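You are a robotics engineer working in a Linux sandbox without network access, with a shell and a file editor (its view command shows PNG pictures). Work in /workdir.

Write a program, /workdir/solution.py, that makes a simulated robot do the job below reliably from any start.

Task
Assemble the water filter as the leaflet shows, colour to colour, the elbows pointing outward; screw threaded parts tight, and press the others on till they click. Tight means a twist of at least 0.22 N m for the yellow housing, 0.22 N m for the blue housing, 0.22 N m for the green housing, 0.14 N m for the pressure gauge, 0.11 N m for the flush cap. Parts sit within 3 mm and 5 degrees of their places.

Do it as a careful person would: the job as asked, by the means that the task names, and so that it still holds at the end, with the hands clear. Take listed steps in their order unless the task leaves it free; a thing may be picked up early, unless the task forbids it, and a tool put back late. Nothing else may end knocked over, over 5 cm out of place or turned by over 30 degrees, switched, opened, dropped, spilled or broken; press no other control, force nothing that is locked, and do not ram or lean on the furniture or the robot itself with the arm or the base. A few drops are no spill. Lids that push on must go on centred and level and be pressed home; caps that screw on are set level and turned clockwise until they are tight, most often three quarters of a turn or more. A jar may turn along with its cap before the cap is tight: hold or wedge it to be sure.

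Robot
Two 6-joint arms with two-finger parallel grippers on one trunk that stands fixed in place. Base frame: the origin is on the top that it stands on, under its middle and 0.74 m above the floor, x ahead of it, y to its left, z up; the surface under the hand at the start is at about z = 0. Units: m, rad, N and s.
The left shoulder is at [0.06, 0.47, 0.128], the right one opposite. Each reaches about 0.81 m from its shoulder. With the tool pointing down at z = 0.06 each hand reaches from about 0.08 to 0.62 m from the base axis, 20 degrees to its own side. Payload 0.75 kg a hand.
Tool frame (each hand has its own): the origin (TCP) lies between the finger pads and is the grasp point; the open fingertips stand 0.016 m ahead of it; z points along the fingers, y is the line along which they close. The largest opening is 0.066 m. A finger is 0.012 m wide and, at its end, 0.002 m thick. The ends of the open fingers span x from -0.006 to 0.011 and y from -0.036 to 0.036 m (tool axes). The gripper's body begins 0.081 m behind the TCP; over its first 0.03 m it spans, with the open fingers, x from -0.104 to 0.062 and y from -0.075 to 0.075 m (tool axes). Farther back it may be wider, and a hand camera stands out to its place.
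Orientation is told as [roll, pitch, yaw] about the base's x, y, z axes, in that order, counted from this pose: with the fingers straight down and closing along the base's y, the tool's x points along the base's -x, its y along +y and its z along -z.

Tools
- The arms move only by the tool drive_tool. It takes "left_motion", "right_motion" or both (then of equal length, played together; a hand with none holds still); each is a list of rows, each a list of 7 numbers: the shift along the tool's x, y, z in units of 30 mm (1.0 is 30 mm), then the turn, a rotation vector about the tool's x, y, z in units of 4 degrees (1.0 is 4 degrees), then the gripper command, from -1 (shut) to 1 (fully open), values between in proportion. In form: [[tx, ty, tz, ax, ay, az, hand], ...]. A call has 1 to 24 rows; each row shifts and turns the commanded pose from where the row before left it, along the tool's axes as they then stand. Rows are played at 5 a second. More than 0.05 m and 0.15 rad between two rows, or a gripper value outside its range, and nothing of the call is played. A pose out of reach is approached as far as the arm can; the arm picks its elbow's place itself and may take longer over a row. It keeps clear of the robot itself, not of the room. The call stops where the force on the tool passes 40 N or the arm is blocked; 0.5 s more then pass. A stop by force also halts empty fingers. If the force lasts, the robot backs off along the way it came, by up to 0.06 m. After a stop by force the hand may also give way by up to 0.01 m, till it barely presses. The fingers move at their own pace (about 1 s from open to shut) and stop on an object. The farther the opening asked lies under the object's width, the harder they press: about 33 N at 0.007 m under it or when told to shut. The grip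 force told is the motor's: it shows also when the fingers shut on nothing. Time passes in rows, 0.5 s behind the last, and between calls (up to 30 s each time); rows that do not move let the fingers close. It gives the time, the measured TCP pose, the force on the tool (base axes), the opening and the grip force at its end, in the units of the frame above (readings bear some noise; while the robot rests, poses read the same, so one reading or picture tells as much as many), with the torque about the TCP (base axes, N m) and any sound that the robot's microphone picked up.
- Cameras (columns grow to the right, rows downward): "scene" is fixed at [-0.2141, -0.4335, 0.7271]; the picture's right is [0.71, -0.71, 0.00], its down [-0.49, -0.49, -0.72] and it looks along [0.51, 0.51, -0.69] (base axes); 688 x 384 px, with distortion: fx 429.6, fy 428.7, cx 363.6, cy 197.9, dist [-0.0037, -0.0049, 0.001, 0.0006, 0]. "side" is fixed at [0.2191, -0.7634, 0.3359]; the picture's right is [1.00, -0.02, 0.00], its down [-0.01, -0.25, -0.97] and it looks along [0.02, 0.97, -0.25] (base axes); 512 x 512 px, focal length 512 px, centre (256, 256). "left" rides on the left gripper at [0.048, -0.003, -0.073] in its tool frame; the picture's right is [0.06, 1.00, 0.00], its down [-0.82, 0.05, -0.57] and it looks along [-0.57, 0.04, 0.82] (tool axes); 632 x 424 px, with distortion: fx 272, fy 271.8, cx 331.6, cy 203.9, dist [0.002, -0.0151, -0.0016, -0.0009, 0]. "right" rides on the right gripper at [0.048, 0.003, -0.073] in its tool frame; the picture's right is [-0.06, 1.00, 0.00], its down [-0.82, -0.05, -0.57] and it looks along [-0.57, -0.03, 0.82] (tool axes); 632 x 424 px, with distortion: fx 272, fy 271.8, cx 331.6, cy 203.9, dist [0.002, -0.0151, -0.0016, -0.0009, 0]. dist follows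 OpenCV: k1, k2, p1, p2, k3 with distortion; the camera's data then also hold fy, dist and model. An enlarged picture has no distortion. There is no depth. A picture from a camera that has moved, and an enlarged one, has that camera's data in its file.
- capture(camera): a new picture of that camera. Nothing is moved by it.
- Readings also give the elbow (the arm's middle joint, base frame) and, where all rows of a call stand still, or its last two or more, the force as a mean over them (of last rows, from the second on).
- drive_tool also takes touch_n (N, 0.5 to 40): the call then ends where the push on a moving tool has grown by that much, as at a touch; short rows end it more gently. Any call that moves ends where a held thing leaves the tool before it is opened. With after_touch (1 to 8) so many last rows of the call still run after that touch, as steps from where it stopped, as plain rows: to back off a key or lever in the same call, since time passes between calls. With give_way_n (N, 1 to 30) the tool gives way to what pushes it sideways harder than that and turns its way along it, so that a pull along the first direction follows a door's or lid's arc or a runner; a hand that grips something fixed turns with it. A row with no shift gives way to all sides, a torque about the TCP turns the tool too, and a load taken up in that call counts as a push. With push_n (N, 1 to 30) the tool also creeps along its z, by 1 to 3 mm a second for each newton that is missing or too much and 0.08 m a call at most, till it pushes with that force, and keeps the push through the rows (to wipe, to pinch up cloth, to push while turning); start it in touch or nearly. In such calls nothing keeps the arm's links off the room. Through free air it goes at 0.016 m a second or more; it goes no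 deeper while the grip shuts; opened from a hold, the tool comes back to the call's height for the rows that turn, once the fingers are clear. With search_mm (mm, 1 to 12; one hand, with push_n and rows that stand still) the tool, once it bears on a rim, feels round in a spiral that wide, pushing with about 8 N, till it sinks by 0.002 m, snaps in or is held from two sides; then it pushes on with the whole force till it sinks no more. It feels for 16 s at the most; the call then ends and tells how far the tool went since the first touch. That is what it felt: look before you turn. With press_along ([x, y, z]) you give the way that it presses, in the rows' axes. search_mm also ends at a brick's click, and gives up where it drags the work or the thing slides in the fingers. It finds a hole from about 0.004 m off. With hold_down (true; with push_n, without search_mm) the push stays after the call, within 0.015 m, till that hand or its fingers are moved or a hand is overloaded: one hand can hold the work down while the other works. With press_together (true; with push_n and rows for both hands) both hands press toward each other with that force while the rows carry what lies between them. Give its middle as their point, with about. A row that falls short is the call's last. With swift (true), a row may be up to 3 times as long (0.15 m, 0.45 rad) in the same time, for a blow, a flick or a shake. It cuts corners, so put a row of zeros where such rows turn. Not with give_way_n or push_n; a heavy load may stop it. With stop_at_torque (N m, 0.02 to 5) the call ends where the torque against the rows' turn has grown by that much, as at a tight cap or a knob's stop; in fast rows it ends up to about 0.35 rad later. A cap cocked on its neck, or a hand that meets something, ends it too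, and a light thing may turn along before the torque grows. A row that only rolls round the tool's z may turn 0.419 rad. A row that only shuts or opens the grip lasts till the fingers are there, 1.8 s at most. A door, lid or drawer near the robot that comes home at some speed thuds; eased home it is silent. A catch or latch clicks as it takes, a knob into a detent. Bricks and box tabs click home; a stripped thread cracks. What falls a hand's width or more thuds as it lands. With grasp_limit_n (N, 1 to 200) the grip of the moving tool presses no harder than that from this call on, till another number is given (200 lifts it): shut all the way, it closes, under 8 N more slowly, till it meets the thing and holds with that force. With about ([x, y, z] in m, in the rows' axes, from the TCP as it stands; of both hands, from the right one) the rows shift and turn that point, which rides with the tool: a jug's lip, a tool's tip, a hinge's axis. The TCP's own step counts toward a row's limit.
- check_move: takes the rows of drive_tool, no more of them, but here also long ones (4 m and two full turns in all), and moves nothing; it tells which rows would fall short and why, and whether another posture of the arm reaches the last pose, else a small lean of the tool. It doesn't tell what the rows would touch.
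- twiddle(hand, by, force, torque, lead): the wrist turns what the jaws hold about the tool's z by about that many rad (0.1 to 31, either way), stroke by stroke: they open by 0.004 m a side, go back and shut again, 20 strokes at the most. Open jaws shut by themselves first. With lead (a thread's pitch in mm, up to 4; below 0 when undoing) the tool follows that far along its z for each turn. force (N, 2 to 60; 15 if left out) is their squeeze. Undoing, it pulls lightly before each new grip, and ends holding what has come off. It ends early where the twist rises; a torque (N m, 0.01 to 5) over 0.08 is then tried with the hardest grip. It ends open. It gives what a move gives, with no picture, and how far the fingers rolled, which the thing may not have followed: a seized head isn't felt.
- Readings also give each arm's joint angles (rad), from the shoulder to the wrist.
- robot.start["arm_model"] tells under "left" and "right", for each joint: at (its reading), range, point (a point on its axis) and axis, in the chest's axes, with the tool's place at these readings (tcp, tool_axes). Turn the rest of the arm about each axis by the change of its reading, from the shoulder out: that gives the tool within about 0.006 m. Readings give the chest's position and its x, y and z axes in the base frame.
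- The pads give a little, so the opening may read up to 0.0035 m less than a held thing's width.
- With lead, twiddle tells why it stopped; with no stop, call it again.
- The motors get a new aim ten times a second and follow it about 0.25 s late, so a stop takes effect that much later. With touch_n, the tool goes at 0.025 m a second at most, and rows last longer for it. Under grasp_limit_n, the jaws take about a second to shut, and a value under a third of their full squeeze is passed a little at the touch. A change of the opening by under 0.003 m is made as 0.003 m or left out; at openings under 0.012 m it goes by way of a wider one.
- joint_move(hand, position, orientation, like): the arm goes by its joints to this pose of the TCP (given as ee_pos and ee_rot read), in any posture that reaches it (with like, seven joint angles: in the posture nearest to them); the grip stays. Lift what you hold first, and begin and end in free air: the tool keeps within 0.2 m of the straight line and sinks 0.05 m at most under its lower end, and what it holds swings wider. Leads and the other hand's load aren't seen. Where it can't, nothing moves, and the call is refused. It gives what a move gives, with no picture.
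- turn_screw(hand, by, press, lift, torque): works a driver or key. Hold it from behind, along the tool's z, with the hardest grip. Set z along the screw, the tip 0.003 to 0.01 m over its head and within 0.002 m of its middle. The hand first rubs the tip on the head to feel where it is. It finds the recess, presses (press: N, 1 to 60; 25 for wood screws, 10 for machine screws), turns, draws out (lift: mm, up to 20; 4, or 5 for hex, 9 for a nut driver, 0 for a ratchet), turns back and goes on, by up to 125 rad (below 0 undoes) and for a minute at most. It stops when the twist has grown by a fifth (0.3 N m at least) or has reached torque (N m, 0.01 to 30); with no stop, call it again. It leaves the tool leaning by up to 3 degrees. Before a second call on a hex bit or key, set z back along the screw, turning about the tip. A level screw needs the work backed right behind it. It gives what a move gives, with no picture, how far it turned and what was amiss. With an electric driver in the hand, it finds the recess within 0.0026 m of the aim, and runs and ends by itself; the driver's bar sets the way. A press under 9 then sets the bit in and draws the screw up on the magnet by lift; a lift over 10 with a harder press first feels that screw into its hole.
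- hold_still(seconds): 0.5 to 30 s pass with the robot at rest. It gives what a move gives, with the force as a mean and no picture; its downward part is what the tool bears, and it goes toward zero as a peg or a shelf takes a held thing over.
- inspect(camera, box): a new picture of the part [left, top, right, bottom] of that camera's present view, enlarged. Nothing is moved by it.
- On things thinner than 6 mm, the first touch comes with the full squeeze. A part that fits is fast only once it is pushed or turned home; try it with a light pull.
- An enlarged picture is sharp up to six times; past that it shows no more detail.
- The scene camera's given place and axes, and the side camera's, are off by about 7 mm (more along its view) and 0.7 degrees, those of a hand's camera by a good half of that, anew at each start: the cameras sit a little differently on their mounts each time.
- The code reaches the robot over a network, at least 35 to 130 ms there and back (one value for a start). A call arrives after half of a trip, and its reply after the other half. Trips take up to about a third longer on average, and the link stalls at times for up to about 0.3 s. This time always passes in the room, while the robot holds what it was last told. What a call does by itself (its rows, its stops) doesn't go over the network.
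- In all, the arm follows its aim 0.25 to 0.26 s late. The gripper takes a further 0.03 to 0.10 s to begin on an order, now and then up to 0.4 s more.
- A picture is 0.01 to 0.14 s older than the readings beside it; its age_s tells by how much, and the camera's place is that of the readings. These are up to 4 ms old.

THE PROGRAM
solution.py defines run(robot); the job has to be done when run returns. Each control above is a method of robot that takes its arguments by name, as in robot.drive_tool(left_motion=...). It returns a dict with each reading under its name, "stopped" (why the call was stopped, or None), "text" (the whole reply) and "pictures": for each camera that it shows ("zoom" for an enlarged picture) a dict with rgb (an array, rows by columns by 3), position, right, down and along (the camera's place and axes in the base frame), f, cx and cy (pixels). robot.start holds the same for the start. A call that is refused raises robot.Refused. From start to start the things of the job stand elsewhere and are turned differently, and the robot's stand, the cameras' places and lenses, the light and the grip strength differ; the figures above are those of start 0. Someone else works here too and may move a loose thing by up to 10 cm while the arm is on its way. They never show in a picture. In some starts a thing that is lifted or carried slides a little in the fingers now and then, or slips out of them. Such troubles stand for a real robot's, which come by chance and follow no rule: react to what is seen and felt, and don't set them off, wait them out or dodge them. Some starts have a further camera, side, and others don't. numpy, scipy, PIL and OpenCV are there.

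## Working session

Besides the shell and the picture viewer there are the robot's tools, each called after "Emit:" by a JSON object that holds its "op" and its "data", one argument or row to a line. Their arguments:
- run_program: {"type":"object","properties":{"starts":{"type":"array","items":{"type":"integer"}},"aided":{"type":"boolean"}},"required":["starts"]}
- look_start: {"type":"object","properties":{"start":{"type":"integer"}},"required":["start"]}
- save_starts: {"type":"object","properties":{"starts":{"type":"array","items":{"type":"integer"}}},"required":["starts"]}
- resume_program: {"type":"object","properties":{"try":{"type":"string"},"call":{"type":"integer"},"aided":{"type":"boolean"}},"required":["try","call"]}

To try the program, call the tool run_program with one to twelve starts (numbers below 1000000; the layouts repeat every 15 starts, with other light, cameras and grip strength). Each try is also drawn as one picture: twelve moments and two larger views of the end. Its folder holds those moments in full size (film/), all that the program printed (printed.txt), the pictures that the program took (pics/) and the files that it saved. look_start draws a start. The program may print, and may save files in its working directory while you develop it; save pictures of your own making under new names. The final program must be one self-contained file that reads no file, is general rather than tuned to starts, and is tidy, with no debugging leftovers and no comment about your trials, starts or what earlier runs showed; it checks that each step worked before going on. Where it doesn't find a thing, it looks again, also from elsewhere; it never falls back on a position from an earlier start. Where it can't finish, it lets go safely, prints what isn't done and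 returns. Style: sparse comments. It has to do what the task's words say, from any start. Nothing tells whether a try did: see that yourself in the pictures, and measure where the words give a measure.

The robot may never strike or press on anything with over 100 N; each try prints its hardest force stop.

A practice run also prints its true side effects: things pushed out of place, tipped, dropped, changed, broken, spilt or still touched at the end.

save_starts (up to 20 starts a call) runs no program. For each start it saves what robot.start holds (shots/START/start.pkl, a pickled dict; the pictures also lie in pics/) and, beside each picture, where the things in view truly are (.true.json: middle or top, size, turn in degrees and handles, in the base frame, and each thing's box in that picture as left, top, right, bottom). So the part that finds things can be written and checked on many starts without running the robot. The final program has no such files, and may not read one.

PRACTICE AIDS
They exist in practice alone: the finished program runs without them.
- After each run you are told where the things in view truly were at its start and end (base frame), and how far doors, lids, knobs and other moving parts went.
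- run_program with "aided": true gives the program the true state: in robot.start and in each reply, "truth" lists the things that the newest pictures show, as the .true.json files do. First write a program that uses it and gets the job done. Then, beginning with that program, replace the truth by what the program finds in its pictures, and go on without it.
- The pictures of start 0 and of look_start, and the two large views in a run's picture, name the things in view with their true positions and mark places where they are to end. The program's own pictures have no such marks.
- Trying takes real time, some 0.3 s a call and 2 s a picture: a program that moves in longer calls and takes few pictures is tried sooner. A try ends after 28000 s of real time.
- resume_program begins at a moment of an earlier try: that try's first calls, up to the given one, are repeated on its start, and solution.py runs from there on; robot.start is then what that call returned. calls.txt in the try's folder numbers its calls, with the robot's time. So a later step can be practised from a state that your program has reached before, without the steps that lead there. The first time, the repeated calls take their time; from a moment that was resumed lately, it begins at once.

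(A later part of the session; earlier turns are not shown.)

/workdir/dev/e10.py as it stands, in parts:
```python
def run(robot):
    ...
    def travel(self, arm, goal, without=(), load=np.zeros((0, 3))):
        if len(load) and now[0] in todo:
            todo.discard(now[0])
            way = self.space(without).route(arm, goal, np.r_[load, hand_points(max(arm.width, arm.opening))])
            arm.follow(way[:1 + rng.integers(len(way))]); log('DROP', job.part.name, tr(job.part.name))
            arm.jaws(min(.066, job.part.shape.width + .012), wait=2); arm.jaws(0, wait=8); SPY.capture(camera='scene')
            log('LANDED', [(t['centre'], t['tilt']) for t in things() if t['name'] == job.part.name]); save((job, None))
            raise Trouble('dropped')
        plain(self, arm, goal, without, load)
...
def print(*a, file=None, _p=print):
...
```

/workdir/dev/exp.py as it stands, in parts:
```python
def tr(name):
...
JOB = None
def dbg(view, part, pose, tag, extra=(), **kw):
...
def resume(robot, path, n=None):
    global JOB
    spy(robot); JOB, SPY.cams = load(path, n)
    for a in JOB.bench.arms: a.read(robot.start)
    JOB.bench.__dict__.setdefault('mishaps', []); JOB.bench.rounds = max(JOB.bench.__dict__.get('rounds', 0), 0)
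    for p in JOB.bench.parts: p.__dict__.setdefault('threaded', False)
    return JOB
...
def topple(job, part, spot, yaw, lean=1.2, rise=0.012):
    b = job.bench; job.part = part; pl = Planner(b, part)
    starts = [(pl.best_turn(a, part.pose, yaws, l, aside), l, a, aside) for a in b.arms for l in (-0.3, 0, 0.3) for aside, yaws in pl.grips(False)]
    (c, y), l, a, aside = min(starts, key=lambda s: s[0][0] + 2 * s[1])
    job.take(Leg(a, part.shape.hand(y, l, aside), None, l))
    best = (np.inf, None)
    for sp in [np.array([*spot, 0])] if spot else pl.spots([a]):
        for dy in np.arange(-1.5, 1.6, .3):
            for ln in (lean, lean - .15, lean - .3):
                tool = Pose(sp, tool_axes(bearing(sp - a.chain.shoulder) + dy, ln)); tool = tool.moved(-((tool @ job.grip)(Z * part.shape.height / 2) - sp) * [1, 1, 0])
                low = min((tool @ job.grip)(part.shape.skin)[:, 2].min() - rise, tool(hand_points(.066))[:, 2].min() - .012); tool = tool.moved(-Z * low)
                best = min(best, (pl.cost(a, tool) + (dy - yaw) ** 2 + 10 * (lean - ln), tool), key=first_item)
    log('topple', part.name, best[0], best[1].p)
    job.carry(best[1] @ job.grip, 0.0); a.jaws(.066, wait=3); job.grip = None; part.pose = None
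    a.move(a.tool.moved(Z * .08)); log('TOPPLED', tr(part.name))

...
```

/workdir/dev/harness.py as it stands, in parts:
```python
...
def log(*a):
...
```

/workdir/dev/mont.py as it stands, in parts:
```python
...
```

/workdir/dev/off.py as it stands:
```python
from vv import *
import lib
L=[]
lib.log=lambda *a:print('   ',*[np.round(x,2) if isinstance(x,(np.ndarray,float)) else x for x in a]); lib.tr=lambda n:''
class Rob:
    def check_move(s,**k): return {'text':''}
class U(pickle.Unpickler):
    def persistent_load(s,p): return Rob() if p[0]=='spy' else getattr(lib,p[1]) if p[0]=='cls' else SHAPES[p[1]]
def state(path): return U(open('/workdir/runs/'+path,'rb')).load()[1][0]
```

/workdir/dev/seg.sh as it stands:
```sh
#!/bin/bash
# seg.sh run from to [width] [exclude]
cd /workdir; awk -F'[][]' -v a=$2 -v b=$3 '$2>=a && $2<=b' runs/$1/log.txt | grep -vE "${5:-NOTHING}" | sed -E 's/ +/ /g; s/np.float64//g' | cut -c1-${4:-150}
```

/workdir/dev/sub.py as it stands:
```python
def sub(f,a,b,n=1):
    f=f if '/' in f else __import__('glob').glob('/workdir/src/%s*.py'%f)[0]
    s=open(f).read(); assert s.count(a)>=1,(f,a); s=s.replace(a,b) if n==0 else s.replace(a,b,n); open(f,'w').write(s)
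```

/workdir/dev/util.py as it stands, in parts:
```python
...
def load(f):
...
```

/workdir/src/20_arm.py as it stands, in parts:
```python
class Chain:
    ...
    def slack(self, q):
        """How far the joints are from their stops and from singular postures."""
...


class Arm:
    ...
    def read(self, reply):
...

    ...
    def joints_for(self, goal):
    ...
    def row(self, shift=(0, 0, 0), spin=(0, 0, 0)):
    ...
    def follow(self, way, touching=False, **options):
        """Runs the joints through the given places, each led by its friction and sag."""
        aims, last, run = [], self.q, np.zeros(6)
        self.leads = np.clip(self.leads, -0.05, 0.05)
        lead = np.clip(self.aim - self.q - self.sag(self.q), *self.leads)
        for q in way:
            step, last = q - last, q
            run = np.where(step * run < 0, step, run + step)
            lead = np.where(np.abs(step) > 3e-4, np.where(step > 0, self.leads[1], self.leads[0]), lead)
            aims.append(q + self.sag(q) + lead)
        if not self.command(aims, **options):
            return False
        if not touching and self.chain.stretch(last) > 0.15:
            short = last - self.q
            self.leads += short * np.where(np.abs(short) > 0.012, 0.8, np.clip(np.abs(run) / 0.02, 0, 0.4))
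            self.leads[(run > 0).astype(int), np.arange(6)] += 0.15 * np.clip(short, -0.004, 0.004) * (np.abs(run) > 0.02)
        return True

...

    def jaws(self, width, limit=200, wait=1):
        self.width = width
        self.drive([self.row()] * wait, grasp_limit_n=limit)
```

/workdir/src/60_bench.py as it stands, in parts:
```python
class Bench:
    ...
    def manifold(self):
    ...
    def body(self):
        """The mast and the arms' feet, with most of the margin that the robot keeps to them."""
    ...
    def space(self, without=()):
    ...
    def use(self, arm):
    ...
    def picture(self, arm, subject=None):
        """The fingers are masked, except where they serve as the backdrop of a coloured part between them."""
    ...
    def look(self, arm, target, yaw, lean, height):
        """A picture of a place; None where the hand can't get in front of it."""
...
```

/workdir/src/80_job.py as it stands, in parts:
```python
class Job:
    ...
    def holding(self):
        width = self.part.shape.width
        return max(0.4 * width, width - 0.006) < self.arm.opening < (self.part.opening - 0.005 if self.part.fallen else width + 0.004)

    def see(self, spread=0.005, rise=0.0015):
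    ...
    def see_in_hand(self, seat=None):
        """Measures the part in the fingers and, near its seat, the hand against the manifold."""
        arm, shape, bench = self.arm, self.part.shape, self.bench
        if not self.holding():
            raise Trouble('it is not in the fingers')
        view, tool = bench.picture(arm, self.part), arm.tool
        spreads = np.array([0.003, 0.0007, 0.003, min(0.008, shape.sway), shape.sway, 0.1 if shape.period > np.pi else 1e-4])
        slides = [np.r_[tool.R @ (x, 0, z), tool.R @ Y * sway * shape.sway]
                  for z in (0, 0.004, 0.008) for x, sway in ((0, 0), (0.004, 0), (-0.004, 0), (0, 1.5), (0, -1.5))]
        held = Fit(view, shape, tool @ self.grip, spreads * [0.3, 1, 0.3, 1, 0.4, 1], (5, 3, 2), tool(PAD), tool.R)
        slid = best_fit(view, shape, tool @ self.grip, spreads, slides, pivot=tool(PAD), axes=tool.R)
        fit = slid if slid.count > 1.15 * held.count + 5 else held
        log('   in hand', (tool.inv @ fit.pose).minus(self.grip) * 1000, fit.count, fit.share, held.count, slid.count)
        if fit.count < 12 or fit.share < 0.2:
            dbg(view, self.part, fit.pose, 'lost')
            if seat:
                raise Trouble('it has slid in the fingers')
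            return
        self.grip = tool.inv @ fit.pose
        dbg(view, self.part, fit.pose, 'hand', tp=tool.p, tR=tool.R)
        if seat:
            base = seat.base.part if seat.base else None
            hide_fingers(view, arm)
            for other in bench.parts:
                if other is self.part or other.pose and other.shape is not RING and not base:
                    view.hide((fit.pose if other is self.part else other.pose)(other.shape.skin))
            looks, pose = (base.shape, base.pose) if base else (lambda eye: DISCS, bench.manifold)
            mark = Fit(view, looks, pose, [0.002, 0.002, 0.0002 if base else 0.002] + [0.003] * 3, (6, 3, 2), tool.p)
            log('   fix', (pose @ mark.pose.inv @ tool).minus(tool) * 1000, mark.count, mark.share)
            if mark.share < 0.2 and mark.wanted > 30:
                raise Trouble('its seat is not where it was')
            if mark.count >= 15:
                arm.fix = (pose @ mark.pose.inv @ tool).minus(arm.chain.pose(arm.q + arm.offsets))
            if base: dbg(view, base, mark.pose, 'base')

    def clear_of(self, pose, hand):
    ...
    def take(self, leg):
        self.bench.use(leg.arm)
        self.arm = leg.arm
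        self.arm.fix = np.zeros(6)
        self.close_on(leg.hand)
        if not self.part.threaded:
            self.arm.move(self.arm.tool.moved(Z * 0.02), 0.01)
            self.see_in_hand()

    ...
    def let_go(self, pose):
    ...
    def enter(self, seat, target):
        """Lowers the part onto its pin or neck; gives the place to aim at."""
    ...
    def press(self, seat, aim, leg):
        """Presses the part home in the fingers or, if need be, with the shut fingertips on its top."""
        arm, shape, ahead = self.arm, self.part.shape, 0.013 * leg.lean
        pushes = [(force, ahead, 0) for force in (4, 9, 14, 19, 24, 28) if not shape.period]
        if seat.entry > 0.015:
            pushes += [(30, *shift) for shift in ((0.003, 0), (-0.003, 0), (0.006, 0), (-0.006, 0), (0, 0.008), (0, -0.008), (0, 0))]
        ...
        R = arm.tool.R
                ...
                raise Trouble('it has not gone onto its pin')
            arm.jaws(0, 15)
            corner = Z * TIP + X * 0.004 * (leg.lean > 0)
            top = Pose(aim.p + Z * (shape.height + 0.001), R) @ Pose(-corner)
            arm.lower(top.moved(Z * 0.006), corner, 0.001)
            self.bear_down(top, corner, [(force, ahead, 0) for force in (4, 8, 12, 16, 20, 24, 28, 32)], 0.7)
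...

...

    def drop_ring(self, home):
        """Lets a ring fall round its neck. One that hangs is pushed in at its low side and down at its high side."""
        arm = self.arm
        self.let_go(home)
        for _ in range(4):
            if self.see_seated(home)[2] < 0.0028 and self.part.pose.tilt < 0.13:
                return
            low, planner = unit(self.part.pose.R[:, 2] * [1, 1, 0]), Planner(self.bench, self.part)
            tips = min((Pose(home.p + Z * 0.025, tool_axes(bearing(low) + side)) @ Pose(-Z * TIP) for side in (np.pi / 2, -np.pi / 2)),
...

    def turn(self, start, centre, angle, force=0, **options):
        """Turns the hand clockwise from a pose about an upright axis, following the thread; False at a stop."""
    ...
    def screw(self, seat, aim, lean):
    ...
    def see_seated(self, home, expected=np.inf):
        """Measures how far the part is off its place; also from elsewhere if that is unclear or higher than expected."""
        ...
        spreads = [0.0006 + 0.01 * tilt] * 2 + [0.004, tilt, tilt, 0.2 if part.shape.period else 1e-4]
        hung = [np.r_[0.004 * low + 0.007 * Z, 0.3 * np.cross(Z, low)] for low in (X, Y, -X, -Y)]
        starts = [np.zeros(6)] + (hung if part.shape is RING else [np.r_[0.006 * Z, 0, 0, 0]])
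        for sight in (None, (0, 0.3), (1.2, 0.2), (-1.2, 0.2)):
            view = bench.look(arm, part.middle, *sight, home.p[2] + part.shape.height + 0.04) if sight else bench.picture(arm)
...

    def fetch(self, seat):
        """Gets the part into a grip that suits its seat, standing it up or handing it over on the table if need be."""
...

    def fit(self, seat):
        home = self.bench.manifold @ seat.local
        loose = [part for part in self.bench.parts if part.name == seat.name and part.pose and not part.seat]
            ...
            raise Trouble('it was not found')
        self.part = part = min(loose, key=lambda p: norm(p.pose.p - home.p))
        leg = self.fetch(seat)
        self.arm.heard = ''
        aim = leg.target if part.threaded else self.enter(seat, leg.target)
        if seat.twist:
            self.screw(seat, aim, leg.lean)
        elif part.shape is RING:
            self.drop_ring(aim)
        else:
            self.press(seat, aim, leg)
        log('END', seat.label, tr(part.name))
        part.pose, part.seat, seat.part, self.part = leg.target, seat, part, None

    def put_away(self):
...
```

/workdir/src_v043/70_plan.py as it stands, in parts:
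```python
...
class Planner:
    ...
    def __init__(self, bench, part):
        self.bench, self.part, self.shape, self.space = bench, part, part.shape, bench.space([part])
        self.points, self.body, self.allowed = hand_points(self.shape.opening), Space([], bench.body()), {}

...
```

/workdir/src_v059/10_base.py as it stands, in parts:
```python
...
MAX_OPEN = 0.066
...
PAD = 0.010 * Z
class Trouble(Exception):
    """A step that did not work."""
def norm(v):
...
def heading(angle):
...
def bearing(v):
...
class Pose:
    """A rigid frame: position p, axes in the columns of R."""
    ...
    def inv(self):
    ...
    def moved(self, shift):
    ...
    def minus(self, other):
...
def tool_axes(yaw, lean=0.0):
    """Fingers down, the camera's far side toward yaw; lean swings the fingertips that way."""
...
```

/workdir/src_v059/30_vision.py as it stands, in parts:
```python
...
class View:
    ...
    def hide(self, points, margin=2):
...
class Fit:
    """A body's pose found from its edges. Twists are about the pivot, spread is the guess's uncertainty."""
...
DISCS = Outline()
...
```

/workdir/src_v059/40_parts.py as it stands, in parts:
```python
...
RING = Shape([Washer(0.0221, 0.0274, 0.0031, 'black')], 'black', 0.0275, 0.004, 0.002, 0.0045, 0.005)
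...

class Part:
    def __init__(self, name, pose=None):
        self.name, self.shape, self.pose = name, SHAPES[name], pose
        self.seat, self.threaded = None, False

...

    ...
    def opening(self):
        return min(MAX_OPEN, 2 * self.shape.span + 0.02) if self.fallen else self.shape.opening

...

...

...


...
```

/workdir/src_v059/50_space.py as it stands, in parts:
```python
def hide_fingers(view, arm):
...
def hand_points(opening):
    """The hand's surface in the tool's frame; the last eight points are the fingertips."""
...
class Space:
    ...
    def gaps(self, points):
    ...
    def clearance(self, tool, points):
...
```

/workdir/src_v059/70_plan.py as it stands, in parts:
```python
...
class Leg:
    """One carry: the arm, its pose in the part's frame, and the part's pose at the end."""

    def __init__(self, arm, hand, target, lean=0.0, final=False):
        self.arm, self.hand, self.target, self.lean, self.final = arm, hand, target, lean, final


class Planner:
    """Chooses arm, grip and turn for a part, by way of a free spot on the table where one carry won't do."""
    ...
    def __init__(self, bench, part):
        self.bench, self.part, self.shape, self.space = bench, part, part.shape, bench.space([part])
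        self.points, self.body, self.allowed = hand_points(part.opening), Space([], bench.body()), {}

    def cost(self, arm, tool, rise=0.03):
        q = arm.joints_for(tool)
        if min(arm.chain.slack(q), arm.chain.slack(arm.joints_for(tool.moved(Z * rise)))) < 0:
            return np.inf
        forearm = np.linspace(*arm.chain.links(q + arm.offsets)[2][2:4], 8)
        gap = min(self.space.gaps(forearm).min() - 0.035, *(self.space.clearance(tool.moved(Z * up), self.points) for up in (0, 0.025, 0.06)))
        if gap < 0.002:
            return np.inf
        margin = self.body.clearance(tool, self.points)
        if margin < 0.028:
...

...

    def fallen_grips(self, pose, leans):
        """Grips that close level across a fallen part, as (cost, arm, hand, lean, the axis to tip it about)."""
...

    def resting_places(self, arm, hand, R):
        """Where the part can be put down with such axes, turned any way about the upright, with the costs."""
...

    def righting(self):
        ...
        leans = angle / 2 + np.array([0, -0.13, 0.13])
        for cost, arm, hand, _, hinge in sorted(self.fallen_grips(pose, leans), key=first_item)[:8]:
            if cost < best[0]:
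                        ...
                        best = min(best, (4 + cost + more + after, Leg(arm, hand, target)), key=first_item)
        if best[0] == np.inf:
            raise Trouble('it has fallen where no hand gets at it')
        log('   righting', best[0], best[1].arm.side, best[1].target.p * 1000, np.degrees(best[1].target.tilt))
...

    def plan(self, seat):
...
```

```bash
cd /workdir/dev; cat > p2.py <<'E'
from sub import sub
sub('20', "-0.05, 0.05)", "-0.06, 0.06)")
sub('20', "limit=200, wait=1)", "limit=200)")
sub('20', "[self.row()] * wait, grasp", "[self.row()], grasp")
sub('./e10.py', "arm.jaws(min(.066, job.part.shape.width + .012), wait=2); arm.jaws(0, wait=8);", "arm.jaws(min(.066, job.part.shape.width + .012)); arm.jaws(0); SPY.hold_still(seconds=1.5);")
sub('./exp.py', "a.jaws(.066, wait=3)", "a.jaws(.066)")
sub('./exp.py', "    for a in JOB.bench.arms: a.read(robot.start)\n", "    for a, o in zip(JOB.bench.arms, JOB.bench.arms[::-1]): a.read(robot.start); a.partner = o\n")
sub('80', """        if seat:
            base = seat.base.part if seat.base else None
            hide_fingers(view, arm)
            for other in bench.parts:
                if other is self.part or other.pose and other.shape is not RING and not base:
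                    view.hide((fit.pose if other is self.part else other.pose)(other.shape.skin))
            looks, pose = (base.shape, base.pose) if base else (lambda eye: DISCS, bench.manifold)
            mark = Fit(view, looks, pose, [0.002, 0.002, 0.0002 if base else 0.002] + [0.003] * 3, (6, 3, 2), tool.p)
            log('   fix', (pose @ mark.pose.inv @ tool).minus(tool) * 1000, mark.count, mark.share)
            if mark.share < 0.2 and mark.wanted > 30:
                raise Trouble('its seat is not where it was')
            if mark.count >= 15:
                arm.fix = (pose @ mark.pose.inv @ tool).minus(arm.chain.pose(arm.q + arm.offsets))
            if base: dbg(view, base, mark.pose, 'base')
""", """        if seat:
            view.hide(fit.pose(shape.skin))
            self.see_seat(view, seat)

    def see_seat(self, view, seat):
        \"\"\"Measures the hand against the manifold, or against the housing that bears the seat.\"\"\"
        arm, tool, base = self.arm, self.arm.tool, seat.base and seat.base.part
        hide_fingers(view, arm)
        for other in self.bench.parts:
            if other.pose and other is not self.part and other.shape is not RING and not base:
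                view.hide(other.pose(other.shape.skin))
        looks, pose = (base.shape, base.pose) if base else (lambda eye: DISCS, self.bench.manifold)
        mark = Fit(view, looks, pose, [0.002, 0.002, 0.0002 if base else 0.002] + [0.003] * 3, (6, 3, 2), tool.p)
        log('   fix', (pose @ mark.pose.inv @ tool).minus(tool) * 1000, mark.count, mark.share)
        if mark.share < 0.2 and mark.wanted > 30:
            raise Trouble('its seat is not where it was')
        if mark.count >= 15:
            arm.fix = (pose @ mark.pose.inv @ tool).minus(arm.chain.pose(arm.q + arm.offsets))
        if base: dbg(view, base, mark.pose, 'base')
""")
sub('80', """        \"\"\"Measures the part in the fingers and, near its seat, the hand against the manifold.\"\"\"
        arm, shape, bench = self.arm, self.part.shape, self.bench
""", """        \"\"\"Measures the part in the fingers and, if it is near, the seat.\"\"\"
        arm, shape = self.arm, self.part.shape
""")
sub('80', "view, tool = bench.picture(arm, self.part), arm.tool", "view, tool = self.bench.picture(arm, self.part), arm.tool")
sub('80', """    def drop_ring(self, home):
        \"\"\"Lets a ring fall round its neck. One that hangs is pushed in at its low side and down at its high side.\"\"\"
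        arm = self.arm
        self.let_go(home)
        for _ in range(4):
            if self.see_seated(home)[2] < 0.0028 and self.part.pose.tilt < 0.13:
                return
""", """    def seat_ring(self, home):
        \"\"\"A ring that hangs on its neck is pushed in at its low side and down at its high side.\"\"\"
        arm = self.arm
        for _ in range(4):
            off = self.see_seated(home)
            if off[2] < 0.0028 and self.part.pose.tilt < 0.13:
                return
""")
sub('80', """            arm.jaws(0, 15)
            for out, stroke in ((0.039, [(0.039, 0.022), (0.028, 0.0235), (0.034, 0.022)]), (-0.026, [(-0.026, 0.021)])):
""", """            arm.jaws(0, 15)
            beside = 0.035 + max(0.004, norm(off[:2]))
            for out, stroke in ((beside, [(beside, 0.022), (0.028, 0.0235), (0.034, 0.022)]), (-0.026, [(-0.026, 0.021)])):
""")
sub('80', """        hung = [np.r_[0.004 * low + 0.007 * Z, 0.3 * np.cross(Z, low)] for low in (X, Y, -X, -Y)]
""", """        hung = [np.r_[0.004 * low + 0.007 * Z, 0.3 * np.cross(Z, low)] for low in (X, Y, -X, -Y)]
        hung.append(np.r_[part.pose.p - home.p, np.cross(Z, part.pose.R[:, 2])])
""")
sub('80', """        self.part = part = min(loose, key=lambda p: norm(p.pose.p - home.p))
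        leg = self.fetch(seat)
        self.arm.heard = ''
        aim = leg.target if part.threaded else self.enter(seat, leg.target)
        if seat.twist:
            self.screw(seat, aim, leg.lean)
        elif part.shape is RING:
            self.drop_ring(aim)
        else:
            self.press(seat, aim, leg)
        log('END', seat.label, tr(part.name))
        part.pose, part.seat, seat.part, self.part = leg.target, seat, part, None
""", """        self.part = part = min(loose, key=lambda p: (self.caught_on(p) not in (seat, None), norm(p.pose.p - home.p)))
        if self.caught_on(part) is seat:
            self.arm = min(self.bench.arms, key=lambda arm: norm(arm.chain.shoulder - home.p))
            self.bench.use(self.arm)
            self.see_seat(self.bench.look(self.arm, home.p, 0, 0, 0.1) or self.bench.picture(self.arm), seat)
            self.seat_ring(home)
        else:
            leg = self.fetch(seat)
            self.arm.heard, home = '', leg.target
            aim = home if part.threaded else self.enter(seat, home)
            if seat.twist:
                self.screw(seat, aim, leg.lean)
            elif part.shape is RING:
                self.let_go(aim)
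                self.seat_ring(aim)
            else:
                self.press(seat, aim, leg)
        log('END', seat.label, tr(part.name))
        part.pose, part.seat, seat.part, self.part = home, seat, part, None
""")
sub('80', """    def fit(self, seat):
""", """    def caught_on(self, part):
        \"\"\"The seat whose neck a loose ring has fallen over, if any.\"\"\"
        local = self.bench.manifold.inv(part.pose.p)
        return next((seat for seat in self.seats if part.shape is RING and seat.name == part.name and norm((local - seat.local.p)[:2]) < 0.018), None)

    def fit(self, seat):
""")
E
python3 p2.py; cd ..; dev/seg.sh 063_start35 490 700 200 "lower|found|leaflet" | head -60
```

```text
[494] MOVED vent cap [0.324, -0.239, 0.009] 0 by 143.68 hand 389.21
[506] MOVED vent cap [0.324, -0.239, 0.009] 0 by 143.68 hand 389.21
[512] MOVED vent cap [0.324, -0.239, 0.009] 0 by 143.68 hand 334.39
[526] MOVED vent cap [0.324, -0.239, 0.009] 0 by 143.68 hand 243.8
[533] MOVED vent cap [0.324, -0.239, 0.009] 0 by 143.68 hand 270.22
[533] manifold [-0.58 -0.81 0.01 -0. 0. -2.44] 8 [-1.78 0.65 -0.3 0. 0. 0. ]
[533] stray seal ring 0.6 [310. -48. 36.3]
[543] study [(95, 0.71), (84, 0.58), (83, 0.58), (83, 0.58), (70, 0.5)] [309.89 -47.23 41.97] 17.3 [([0.312, 0.132, 0.038], -152.0, 0), ([0.312, 0.039, 0.038], -158.0, 0), ([0.311, -0.053, 0.038], -36
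[543] saved
[543] STEP yellow cartridge
[543] direct 0.0 [((0.0), 'left', 0), ((2.25), 'left', 0.15), ((9.0), 'left', 0.3), ((20.26), 'right', 0.45)]
[543] plan 0.0 left 0 [308.27 137.34 36.3 ]
[546] see [ 1.26 0.13 -1.62 -0. -0.01 -0. ] 130 0.42
[549] see [-0.38 0.44 2. -0. -0.02 -0. ] 171 0.55
[550] shut 29.8 [ 0.22 0. -1.75 0. 1.34 -0. ]
[552] in hand [-0.2 0.46 -0.1 2.65 -5.98 0. ] 152 0.49 152 154
[553] DROP yellow cartridge [([0.335, 0.213, 0.128], -120.0, 0)]
[554] MOVED yellow cartridge [0.347, 0.273, 0.016] 90 by 127.62 hand 131.91
[554] MOVED tap grip [0.384, 0.241, 0.012] 110 by 40.11 hand 131.74
[554] MOVED orange elbow [0.287, 0.343, 0.014] 62 by 52.93 hand 185.09
[555] MOVED orange elbow [0.274, 0.33, 0.01] 95 by 18.81 hand 182.24
[556] MOVED vent cap [0.324, -0.239, 0.009] 0 by 143.68 hand 390.91
[556] LANDED [([0.349, 0.273, 0.016], 90)]
[556] saved
[556] TROUBLE yellow cartridge dropped [([0.349, 0.273, 0.016], -5.0, 90)]
[603] manifold [-0.68 -0.72 0.01 -0. 0. -2.45] 8 [-1.78 0.65 -0.3 0. 0. 0. ]
[603] stray seal ring 0.64 [310. -48. 36.3]
[613] study [(98, 0.74), (86, 0.6), (83, 0.58), (83, 0.58), (73, 0.52)] [310.06 -47.04 42.24] 15.52 [([0.312, 0.132, 0.038], -152.0, 0), ([0.312, 0.039, 0.038], -158.0, 0), ([0.311, -0.053, 0.038], -3
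[613] stray yellow cartridge 0.41 [342. 280. 0.]
[624] study [(287, 0.84), (275, 0.86), (262, 0.78), (252, 0.75), (239, 0.71)] [342.08 278.83 16.44] 90.0 [([0.349, 0.273, 0.016], -5.0, 90)]
[624] stray tap grip 0.9 [380. 246. 0.]
[634] study [(111, 0.82), (107, 0.71), (102, 0.69), (90, 0.64), (82, 0.57)] [378.7 246.26 10.75] 114.0 [([0.385, 0.239, 0.011], 99.0, 113)]
[634] stray orange elbow 0.81 [268. 328. 0.]
[648] study [(135, 0.85), (126, 0.68), (112, 0.7), (30, 0.17), (8, 0.04)] [266.88 328.56 11.87] 95.0 [([0.274, 0.33, 0.01], -86.0, 95)]
[648] saved
[648] STEP yellow cartridge
[648] tipping inf
[693] TROUBLE yellow cartridge it has fallen where no hand gets at it [([0.349, 0.273, 0.016], -5.0, 90)]
```

```bash
cd /workdir; ls runs/063_start35 | grep -E "state|study" | head -40; ls runs/063_start35/pics | awk -F_ '$1>=0' | head -5; cat dev/vv.py | head -30; cat dev/lib.py | head
```

```text
state_101.pkl
state_1061.pkl
state_1206.pkl
state_121.pkl
state_1346.pkl
state_137.pkl
state_1374.pkl
state_1436.pkl
state_1508.pkl
state_1584.pkl
state_1598.pkl
state_1709.pkl
state_1829.pkl
state_1915.pkl
state_1944.pkl
state_1969.pkl
state_197.pkl
state_1980.pkl
state_2074.pkl
state_2100.pkl
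state_2113.pkl
state_2206.pkl
state_2313.pkl
state_2418.pkl
state_260.pkl
state_2749.pkl
state_2880.pkl
state_2971.pkl
state_3064.pkl
state_3160.pkl
state_3256.pkl
state_328.pkl
state_3359.pkl
state_3456.pkl
state_3480.pkl
state_3581.pkl
state_3712.pkl
state_3839.pkl
state_399.pkl
state_471.pkl
000_left.json
000_left.png
000_right.json
000_right.png
000_scene.json
from sv import *
def loadv(f):
    d=pickle.load(open(f,'rb')); v=mkview(d); return v,d['part'],Pose(d['pp'],d['pR']),d
def crop(v,sh,pose,items=(),scale=4,half=60):
    c=v.project(pose(Z*sh.height*(.9 if sh.height>.11 else .5))); c=np.clip(c,half,v.size-half)
    return show(v,items,scale,(c[0]-half,c[1]-half,c[0]+half,c[1]+half))
import glob,pickle,json,sys,time
for f in sorted(glob.glob('/workdir/src/[1-8]*.py')): exec(compile(open(f).read(),f,'exec'))
np.set_printoptions(suppress=True,linewidth=200,precision=4)
from mont import mont
class Fake:
    def __init__(s,start): s.start=start
def show(view,items=(),scale=1,box=None):
    im=np.clip(view.image*215,0,255).astype(np.uint8)[...,::-1].copy()
    im[view.hidden>.5]=im[view.hidden>.5]*.6+np.array([60,0,60])
    if scale!=1: im=cv2.resize(im,None,fx=scale,fy=scale,interpolation=cv2.INTER_CUBIC)
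```

```bash
cd /workdir/dev; cat > g1.py <<'E'
from off import *
import sys
d=pickle.load(open('/workdir/runs/063_start35/study624.pkl','rb'))
ims=[v['raw'][...,::-1] for v in d['views']]
cv2.imwrite('/tmp/a.png',np.hstack([ims[0],ims[3]]))
for st,name in (('063_start35/state_648.pkl','yellow cartridge'),('063_start35/state_2880.pkl','tap grip')):
    j=state(st); b=j.bench
    part=[p for p in b.parts if p.name==name][0]; pl=Planner(b,part)
    names=['table','deck']+['neck']*3+['pin']*5+['rack']+[p.name for p in b.parts if p.pose and p is not part and (p.seat or p.shape is RING) for _ in p.solids]+['body']*6+['leaflet']+[p.name for p in b.parts if p.pose and p is not part and not(p.seat or p.shape is RING) for _ in p.solids]
    print(name, part.middle, np.degrees(part.pose.tilt), np.degrees(bearing(part.pose.R[:,2])), part.opening)
    a=part.pose.tilt
    for cost,arm,hand,lean,_ in pl.fallen_grips(part.pose,[a/2,0,.3,-.3]):
        tool=part.pose@hand; q=arm.joints_for(tool)
        if arm.side=='right': continue
        g=pl.space.gaps(tool(pl.points)); g[-24:,:pl.space.floors]+=.012; m=g.min(0)
        print('  ',round(lean,2),cost,'slack',round(arm.chain.slack(q),2),[(names[i],round(m[i]*1000)) for i in np.argsort(m)[:3]])
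E
python3 g1.py
```

```text
yellow cartridge [0.3421 0.2788 0.0164] 89.99996131051235 86.16204776536588 0.052000000000000005
   0.79 inf slack 0.55 [('tap grip', 1), ('orange elbow', 13), ('blue cartridge', 14)]
   0.79 inf slack 0.55 [('tap grip', 1), ('blue cartridge', 8), ('orange elbow', 13)]
   0 inf slack 0.54 [('tap grip', 0), ('green cartridge', 7), ('tap grip', 17)]
   0 inf slack 0.54 [('tap grip', 0), ('green cartridge', 7), ('tap grip', 17)]
   0.3 inf slack 0.41 [('tap grip', 0), ('green cartridge', 6), ('tap grip', 17)]
   0.3 inf slack 0.41 [('tap grip', 0), ('green cartridge', 6), ('blue cartridge', 9)]
   -0.3 inf slack 0.77 [('tap grip', -2), ('green cartridge', 3), ('tap grip', 13)]
   -0.3 inf slack 0.5 [('tap grip', -2), ('green cartridge', 3), ('tap grip', 13)]
tap grip [0.3784 0.2465 0.0107] 114.00001588830648 -80.06752687054771 0.062
   0.99 inf slack 0.19 [('deck', -15), ('yellow housing', -14), ('rack', -10)]
   0.99 inf slack 0.19 [('table', -27), ('deck', -15), ('yellow housing', -14)]
   0 inf slack 0.52 [('yellow cartridge', -10), ('deck', 9), ('table', 13)]
   0 inf slack 0.6 [('yellow cartridge', -10), ('deck', 9), ('table', 13)]
   0.3 inf slack 0.34 [('yellow cartridge', -8), ('deck', 0), ('yellow housing', 8)]
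   0.3 inf slack 0.65 [('yellow cartridge', -8), ('deck', 0), ('yellow housing', 8)]
   -0.3 inf slack 0.35 [('yellow cartridge', -10), ('table', 13), ('deck', 19)]
   -0.3 inf slack 0.35 [('yellow cartridge', -10), ('table', 13), ('deck', 19)]
```

View /tmp/a.png

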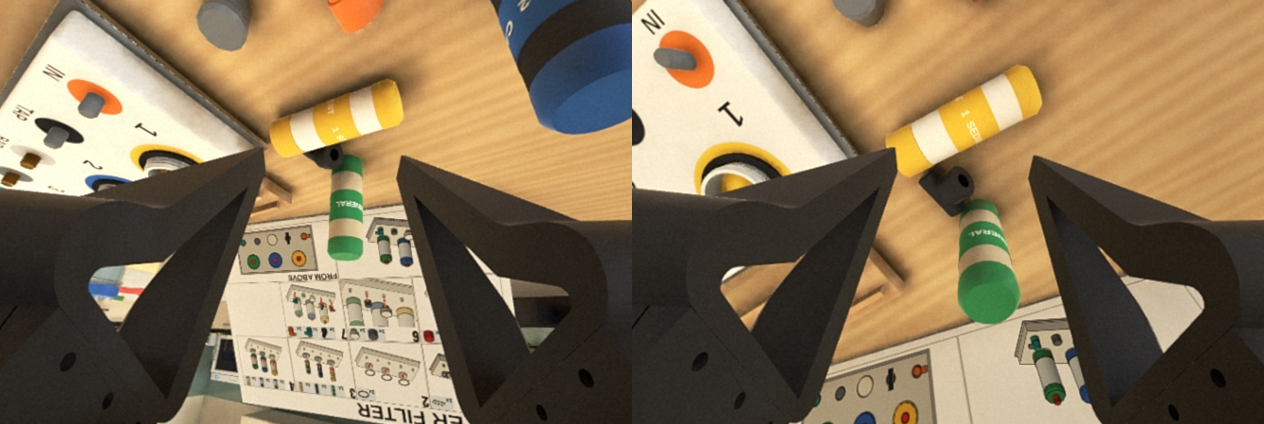

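```bash
cd /workdir/dev; nproc; cat > g2.py <<'E'
from off import *
import sys, glob, re, multiprocessing as mp
lib.log=lambda *a:None
def one(seed):
    rng=np.random.default_rng(seed)
    fs=sorted(glob.glob('/workdir/runs/060_*/state_*.pkl')); f=fs[rng.integers(len(fs))].split('runs/')[1]
    j=state(f); b=j.bench; seat=[s for s in j.seats if not s.part][0]
    if seat.name=='seal ring': return None
    home=b.manifold@seat.local
    part=min([p for p in b.parts if p.name==seat.name and p.pose and not p.seat],key=lambda p:norm(p.pose.p-home.p))
    sp=b.space([part]); p0=part.pose.p.copy()
    for _ in range(100):
        spot=(p0+(home.p-p0)*rng.random()+rng.normal(size=3)*.04)*[1,1,0]
        rest=part.shape.rests[rng.integers(0 if part.shape.height<.05 else 1,len(part.shape.rests))]
        pose=Pose(spot,turn(Z*rng.random()*6.28))@rest
        if sp.gaps(pose(np.r_[part.shape.hull,part.shape.skin]))[:,1:].min()>0: break
    else: return None
    part.pose=pose
    try: Planner(b,part).plan(seat); ok='ok'
    except Trouble as t: ok=str(t)
    g=sp.gaps(pose(part.shape.hull))[:,1:].min(0)
    return seed,f,part.name,ok,np.round(spot,3),round(np.degrees(pose.tilt)),int(g.argmin()),round(g.min()*1000)
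if __name__=='__main__':
    with mp.Pool() as p: R=[r for r in p.map(one,range(int(sys.argv[1])),1) if r]
    print(len(R),sum(r[3]=='ok' for r in R))
    for r in R:
        if r[3]!='ok': print(r)
E
time OMP_NUM_THREADS=1 OPENBLAS_NUM_THREADS=1 timeout 550 python3 g2.py 150
```

```text
2
122 104
(12, '060_start36/state_139.pkl', 'yellow cartridge', 'it has fallen where no hand gets at it', array([ 0.276,  0.245, -0.   ]), 90, 0, 21)
(17, '060_start37/state_333.pkl', 'blue housing', 'it has fallen where no hand gets at it', array([ 0.433, -0.128, -0.   ]), 90, 0, 20)
(28, '060_start36/state_524.pkl', 'flush cap', 'it has fallen where no hand gets at it', array([0.185, 0.05 , 0.   ]), 90, 0, 15)
(52, '060_start39/state_529.pkl', 'flush cap', 'it has fallen where no hand gets at it', array([0.237, 0.207, 0.   ]), 90, 0, 1)
(55, '060_start39/state_529.pkl', 'flush cap', 'it has fallen where no hand gets at it', array([0.188, 0.145, 0.   ]), 90, 0, 9)
(59, '060_start37/state_891.pkl', 'orange elbow', 'it has fallen where no hand gets at it', array([0.264, 0.362, 0.   ]), 95, 36, 13)
(82, '060_start37/state_141.pkl', 'yellow cartridge', 'it has fallen where no hand gets at it', array([ 0.352,  0.279, -0.   ]), 90, 38, 24)
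(87, '060_start36/state_162.pkl', 'blue cartridge', 'it has fallen where no hand gets at it', array([ 0.291,  0.245, -0.   ]), 90, 0, 16)
(99, '060_start39/state_509.pkl', 'vent cap', 'it has fallen where no hand gets at it', array([ 0.272, -0.127,  0.   ]), 90, 0, 5)
(111, '060_start34/state_578.pkl', 'flush cap', 'it has fallen where no hand gets at it', array([0.356, 0.259, 0.   ]), 90, 36, 3)
(115, '060_start36/state_250.pkl', 'yellow housing', 'it has fallen where no hand gets at it', array([ 0.564, -0.161, -0.   ]), 90, 22, 16)
(121, '060_start32/state_798.pkl', 'pressure gauge', 'it has fallen where no hand gets at it', array([0.182, 0.144, 0.   ]), 90, 0, 8)
(123, '060_start30/state_135.pkl', 'yellow cartridge', 'it has fallen where no hand gets at it', array([0.355, 0.329, 0.   ]), 90, 19, 6)
(140, '060_start36/state_250.pkl', 'yellow housing', 'it has fallen where no hand gets at it', array([ 0.514, -0.134,  0.   ]), 90, 9, 16)
(142, '060_start30/state_135.pkl', 'yellow cartridge', 'it has fallen where no hand gets at it', array([0.291, 0.33 , 0.   ]), 90, 20, 21)
(143, '060_start39/state_198.pkl', 'green cartridge', 'it has fallen where no hand gets at it', array([0.379, 0.127, 0.   ]), 90, 0, 4)
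(145, '060_start35/state_178.pkl', 'blue cartridge', 'it has fallen where no hand gets at it', array([0.218, 0.276, 0.   ]), 90, 32, 17)
(148, '060_start30/state_919.pkl', 'teal elbow', 'it has fallen where no hand gets at it', array([ 0.025, -0.07 ,  0.   ]), 95, 32, 20)
real	0m27.580s
user	0m53.770s
sys	0m0.139s
```

```bash
cd /workdir/dev; cp -r ../src ../src_v066; cat > p3.py <<'E'
from sub import sub
s=open('../src/70_plan.py').read()
a=s.index("    def fallen_grips("); b=s.index("    def resting_places(")
s=s[:a]+'''    def fallen_grips(self, pose, leans, every=False):
        """Grips that close level across a fallen part, as (cost, leg, the axis to tip it about)."""
        shape, along = self.shape, bearing(-pose.R[:, 2])
        holds = [shape.hold, *(np.arange(0.02, shape.height - 0.01, 0.022) if every and shape.height > 0.05 else ())]
        for yaw in self.YAWS[::2] if pose.tilt > 2.6 else [along, along + np.pi / 2][:1 + (every and shape.height < 0.05)]:
            hinge = np.cross(Z, heading(yaw))
            for hold in holds:
                across = (pose(shape.hull) - pose(Z * hold)) @ hinge
                pad, width = pose(Z * hold) + hinge * (across.min() + across.max()) / 2, np.ptp(across) + 0.001
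                points = hand_points(opening_for(width, True))
                for lean, R in [(lean, R) for lean in leans for R in (tool_axes(yaw, lean), tool_axes(yaw + np.pi, -lean))]:
                    tool = Pose(pad, R) @ Pose(-PAD)
                    tool = tool.moved(Z * max(0, self.part.floor + 0.0015 - tool(points[-8:])[:, 2].min()))
                    for arm in self.bench.arms:
                        cost = self.cost(arm, tool, points=points) + every * (4 * lean ** 2 + 30 * abs(hold - shape.height / 2))
                        yield cost, Leg(arm, pose.inv @ tool, None, width=width), hinge

'''+s[b:]
a=s.index("        for cost, arm, hand, _, hinge in"); b=s.index("        if best[0] == np.inf:\n            raise Trouble('it has fallen")
s=s[:a]+'''        for cost, leg, hinge in sorted(self.fallen_grips(pose, leans), key=first_item)[:8]:
            if cost < best[0]:
                more, leg.target = min(self.resting_places(leg.arm, leg.hand, turn(hinge * angle) @ pose.R), key=first_item, default=(np.inf, None))
                best = min(best, (cost + more, leg), key=first_item)
        log('   tipping', best[0])
        if best[0] > 9:
            for cost, leg, _ in sorted(self.fallen_grips(pose, (0, 0.3, -0.3, 0.6, -0.6), True), key=first_item)[:3]:
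                for more, target in sorted(self.resting_places(leg.arm, leg.hand, pose.R), key=first_item)[:50]:
                    if 4 + cost + more < best[0]:
                        after = min(grip[0] for grip in self.fallen_grips(target, leans[:1]))
                        best = min(best, (4 + cost + more + after, Leg(leg.arm, leg.hand, target, width=leg.width)), key=first_item)
'''+s[b:]
open('../src/70_plan.py','w').write(s)
sub('70', '''    """One carry: the arm, its pose in the part's frame, and the part's pose at the end."""

    def __init__(self, arm, hand, target, lean=0.0, final=False):
        self.arm, self.hand, self.target, self.lean, self.final = arm, hand, target, lean, final
''', '''    """One carry: the arm, its pose in the part's frame, and the part's pose at the end. width: across a fallen part."""

    def __init__(self, arm, hand, target, lean=0.0, final=False, width=None):
        self.arm, self.hand, self.target, self.lean, self.final, self.width = arm, hand, target, lean, final, width
''')
sub('70', '''    def cost(self, arm, tool, rise=0.03):
        q = arm.joints_for(tool)
''', '''    def cost(self, arm, tool, rise=0.03, points=None):
        q, points = arm.joints_for(tool), self.points if points is None else points
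''')
sub('70', "tool.moved(Z * up), self.points)", "tool.moved(Z * up), points)")
sub('70', "self.body.clearance(tool, self.points)", "self.body.clearance(tool, points)")
sub('40', '''class Part:
''', '''def opening_for(width, tight):
    return min(MAX_OPEN, width + 0.012)


class Part:
''')
E
python3 p3.py; time OMP_NUM_THREADS=1 OPENBLAS_NUM_THREADS=1 timeout 550 python3 g2.py 150
```

```text
122 118
(111, '060_start34/state_578.pkl', 'flush cap', 'it has fallen where no hand gets at it', array([0.356, 0.259, 0.   ]), 90, 36, 3)
(123, '060_start30/state_135.pkl', 'yellow cartridge', 'it has fallen where no hand gets at it', array([0.355, 0.329, 0.   ]), 90, 19, 6)
(142, '060_start30/state_135.pkl', 'yellow cartridge', 'it has fallen where no hand gets at it', array([0.291, 0.33 , 0.   ]), 90, 20, 21)
(143, '060_start39/state_198.pkl', 'green cartridge', 'it has fallen where no hand gets at it', array([0.379, 0.127, 0.   ]), 90, 0, 4)
real	0m31.574s
user	1m1.833s
sys	0m0.207s
```

```bash
cd /workdir/dev; cat > p4.py <<'E'
from sub import sub
sub('40', '''def opening_for(width, tight):
    return min(MAX_OPEN, width + 0.012)
''', '''def snug(width):
    return min(MAX_OPEN, width + 0.013)
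''')
sub('70', "opening_for(width, True)", "snug(width)")
sub('40', "min(MAX_OPEN, 2 * self.shape.span + 0.02) if self.fallen", "snug(self.across) if self.fallen")
sub('40', "self.seat, self.threaded = None, False", "self.seat, self.threaded, self.across = None, False, 0.0")
sub('70', "final=False, width=None):", "final=False, width=0.0):")
sub('70', "hand_points(part.opening), Space", "hand_points(self.shape.opening), Space")
sub('70', """        shape, along = self.shape, bearing(-pose.R[:, 2])
        holds = [shape.hold, *(np.arange(0.02, shape.height - 0.01, 0.022) if every and shape.height > 0.05 else ())]
        for yaw in self.YAWS[::2] if pose.tilt > 2.6 else [along, along + np.pi / 2][:1 + (every and shape.height < 0.05)]:
""", """        shape = self.shape
        holds, yaws = [shape.hold], self.YAWS[::2] if pose.tilt > 2.6 else [bearing(-pose.R[:, 2])]
        if every and shape.height > 0.05:
            holds.extend(np.arange(0.02, shape.height - 0.01, 0.022))
        elif every and abs(pose.R[2, 2]) < 0.2:
            yaws.append(yaws[0] + np.pi / 2)
        for yaw in yaws:
""")
sub('70', '''as (cost, leg, the axis to tip it about)."""''', '''as (cost, leg, the axis to tip it about); every: also those that can't tip it."""''')
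sub('80', """        width = self.part.shape.width
        return max(0.4 * width, width - 0.006) < self.arm.opening < (self.part.opening - 0.005 if self.part.fallen else width + 0.004)
""", """        width, opening = self.part.shape.width, self.arm.opening
        if self.part.fallen:
            return 0.6 * min(width, self.part.across) < opening < self.part.opening - 0.005
        return max(0.4 * width, width - 0.006) < opening < width + 0.004
""")
sub('80', """        self.arm = leg.arm
        self.arm.fix""", """        self.arm, self.part.across = leg.arm, leg.width
        self.arm.fix""")
sub('./exp.py', "p.__dict__.setdefault('threaded', False)", "p.__dict__.setdefault('threaded', False); p.__dict__.setdefault('across', 0.)")
E
python3 p4.py;  OMP_NUM_THREADS=1 OPENBLAS_NUM_THREADS=1 timeout 550 python3 g2.py 150; cd ..; dev/seg.sh 063_start39 1500 1760 210 "lower|found|leaflet|MOVED" | head -50
```

```text
122 118
(111, '060_start34/state_578.pkl', 'flush cap', 'it has fallen where no hand gets at it', array([0.356, 0.259, 0.   ]), 90, 36, 3)
(123, '060_start30/state_135.pkl', 'yellow cartridge', 'it has fallen where no hand gets at it', array([0.355, 0.329, 0.   ]), 90, 19, 6)
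(142, '060_start30/state_135.pkl', 'yellow cartridge', 'it has fallen where no hand gets at it', array([0.291, 0.33 , 0.   ]), 90, 20, 21)
(143, '060_start39/state_198.pkl', 'green cartridge', 'it has fallen where no hand gets at it', array([0.379, 0.127, 0.   ]), 90, 0, 4)
[1501] see [ 1.78 -0.59 0.55 0. -0. -68.91] 116 0.7
[1503] see [ 0. -0.36 -1.45 -0. -0. 0.1 ] 84 0.52
[1504] shut 19.6 [-0.66 0. -0.48 0. -2.66 -3.26]
[1506] in hand [-0.31 -0.34 -0.19 -1.76 -9.31 17.08] 56 0.34 56 63
[1507] DROP teal elbow [([0.353, 0.353, 0.061], -14.0, 0)]
[1510] LANDED [([0.364, 0.346, 0.01], 95)]
[1510] saved
[1510] TROUBLE teal elbow dropped [([0.364, 0.346, 0.01], 25.0, 95)]
[1555] manifold [ 0.54 1.31 0. -0. -0. 4.09] 6 [-3.39 1.9 0.53 0. 0. 0. ]
[1555] saved
[1555] STEP teal elbow
[1555] direct inf [((0.92), 'right', 0.3), ((1.7), 'right', 0.45), ((2.39), 'right', 0.15), ((2.46), 'right', 0.45)]
[1573] plan 2.94 left 0.0 [120. -60. 0.]
[1576] see [ 1.07 0.34 -0.08 0. -0. -78.25] 35 0.21
[1576] TROUBLE teal elbow it is not where it was [([0.364, 0.346, 0.01], 25.0, 95)]
[1621] manifold [-0.13 0.95 0. -0. -0. 3.04] 5 [-3.39 1.9 0.53 0. 0. 0. ]
[1621] saved
[1621] STEP teal elbow
[1621] direct inf [((0.92), 'right', 0.3), ((1.7), 'right', 0.45), ((2.39), 'right', 0.15), ((2.46), 'right', 0.45)]
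[1640] plan 2.95 left 0.0 [120. 60. 0.]
[1643] see [ 1.27 -4.59 -0.3 -0. 0. -44.35] 41 0.24
[1643] TROUBLE teal elbow it is not where it was [([0.364, 0.346, 0.01], 25.0, 95)]
[1688] manifold [ 1.21 0.91 0. -0. -0. 3.82] 5 [-3.39 3.9 0.53 0. 0. 0. ]
[1688] saved
[1688] STEP teal elbow
[1688] direct inf [((0.92), 'right', 0.3), ((1.7), 'right', 0.45), ((2.39), 'right', 0.15), ((2.46), 'right', 0.45)]
[1716] plan 3.3 left 0.0 [120. -60. 0.]
[1719] see [ -4.52 0.51 -0.04 -0. -0. -174.54] 34 0.21
[1719] TROUBLE teal elbow it is not where it was [([0.364, 0.346, 0.01], 25.0, 95)]
```

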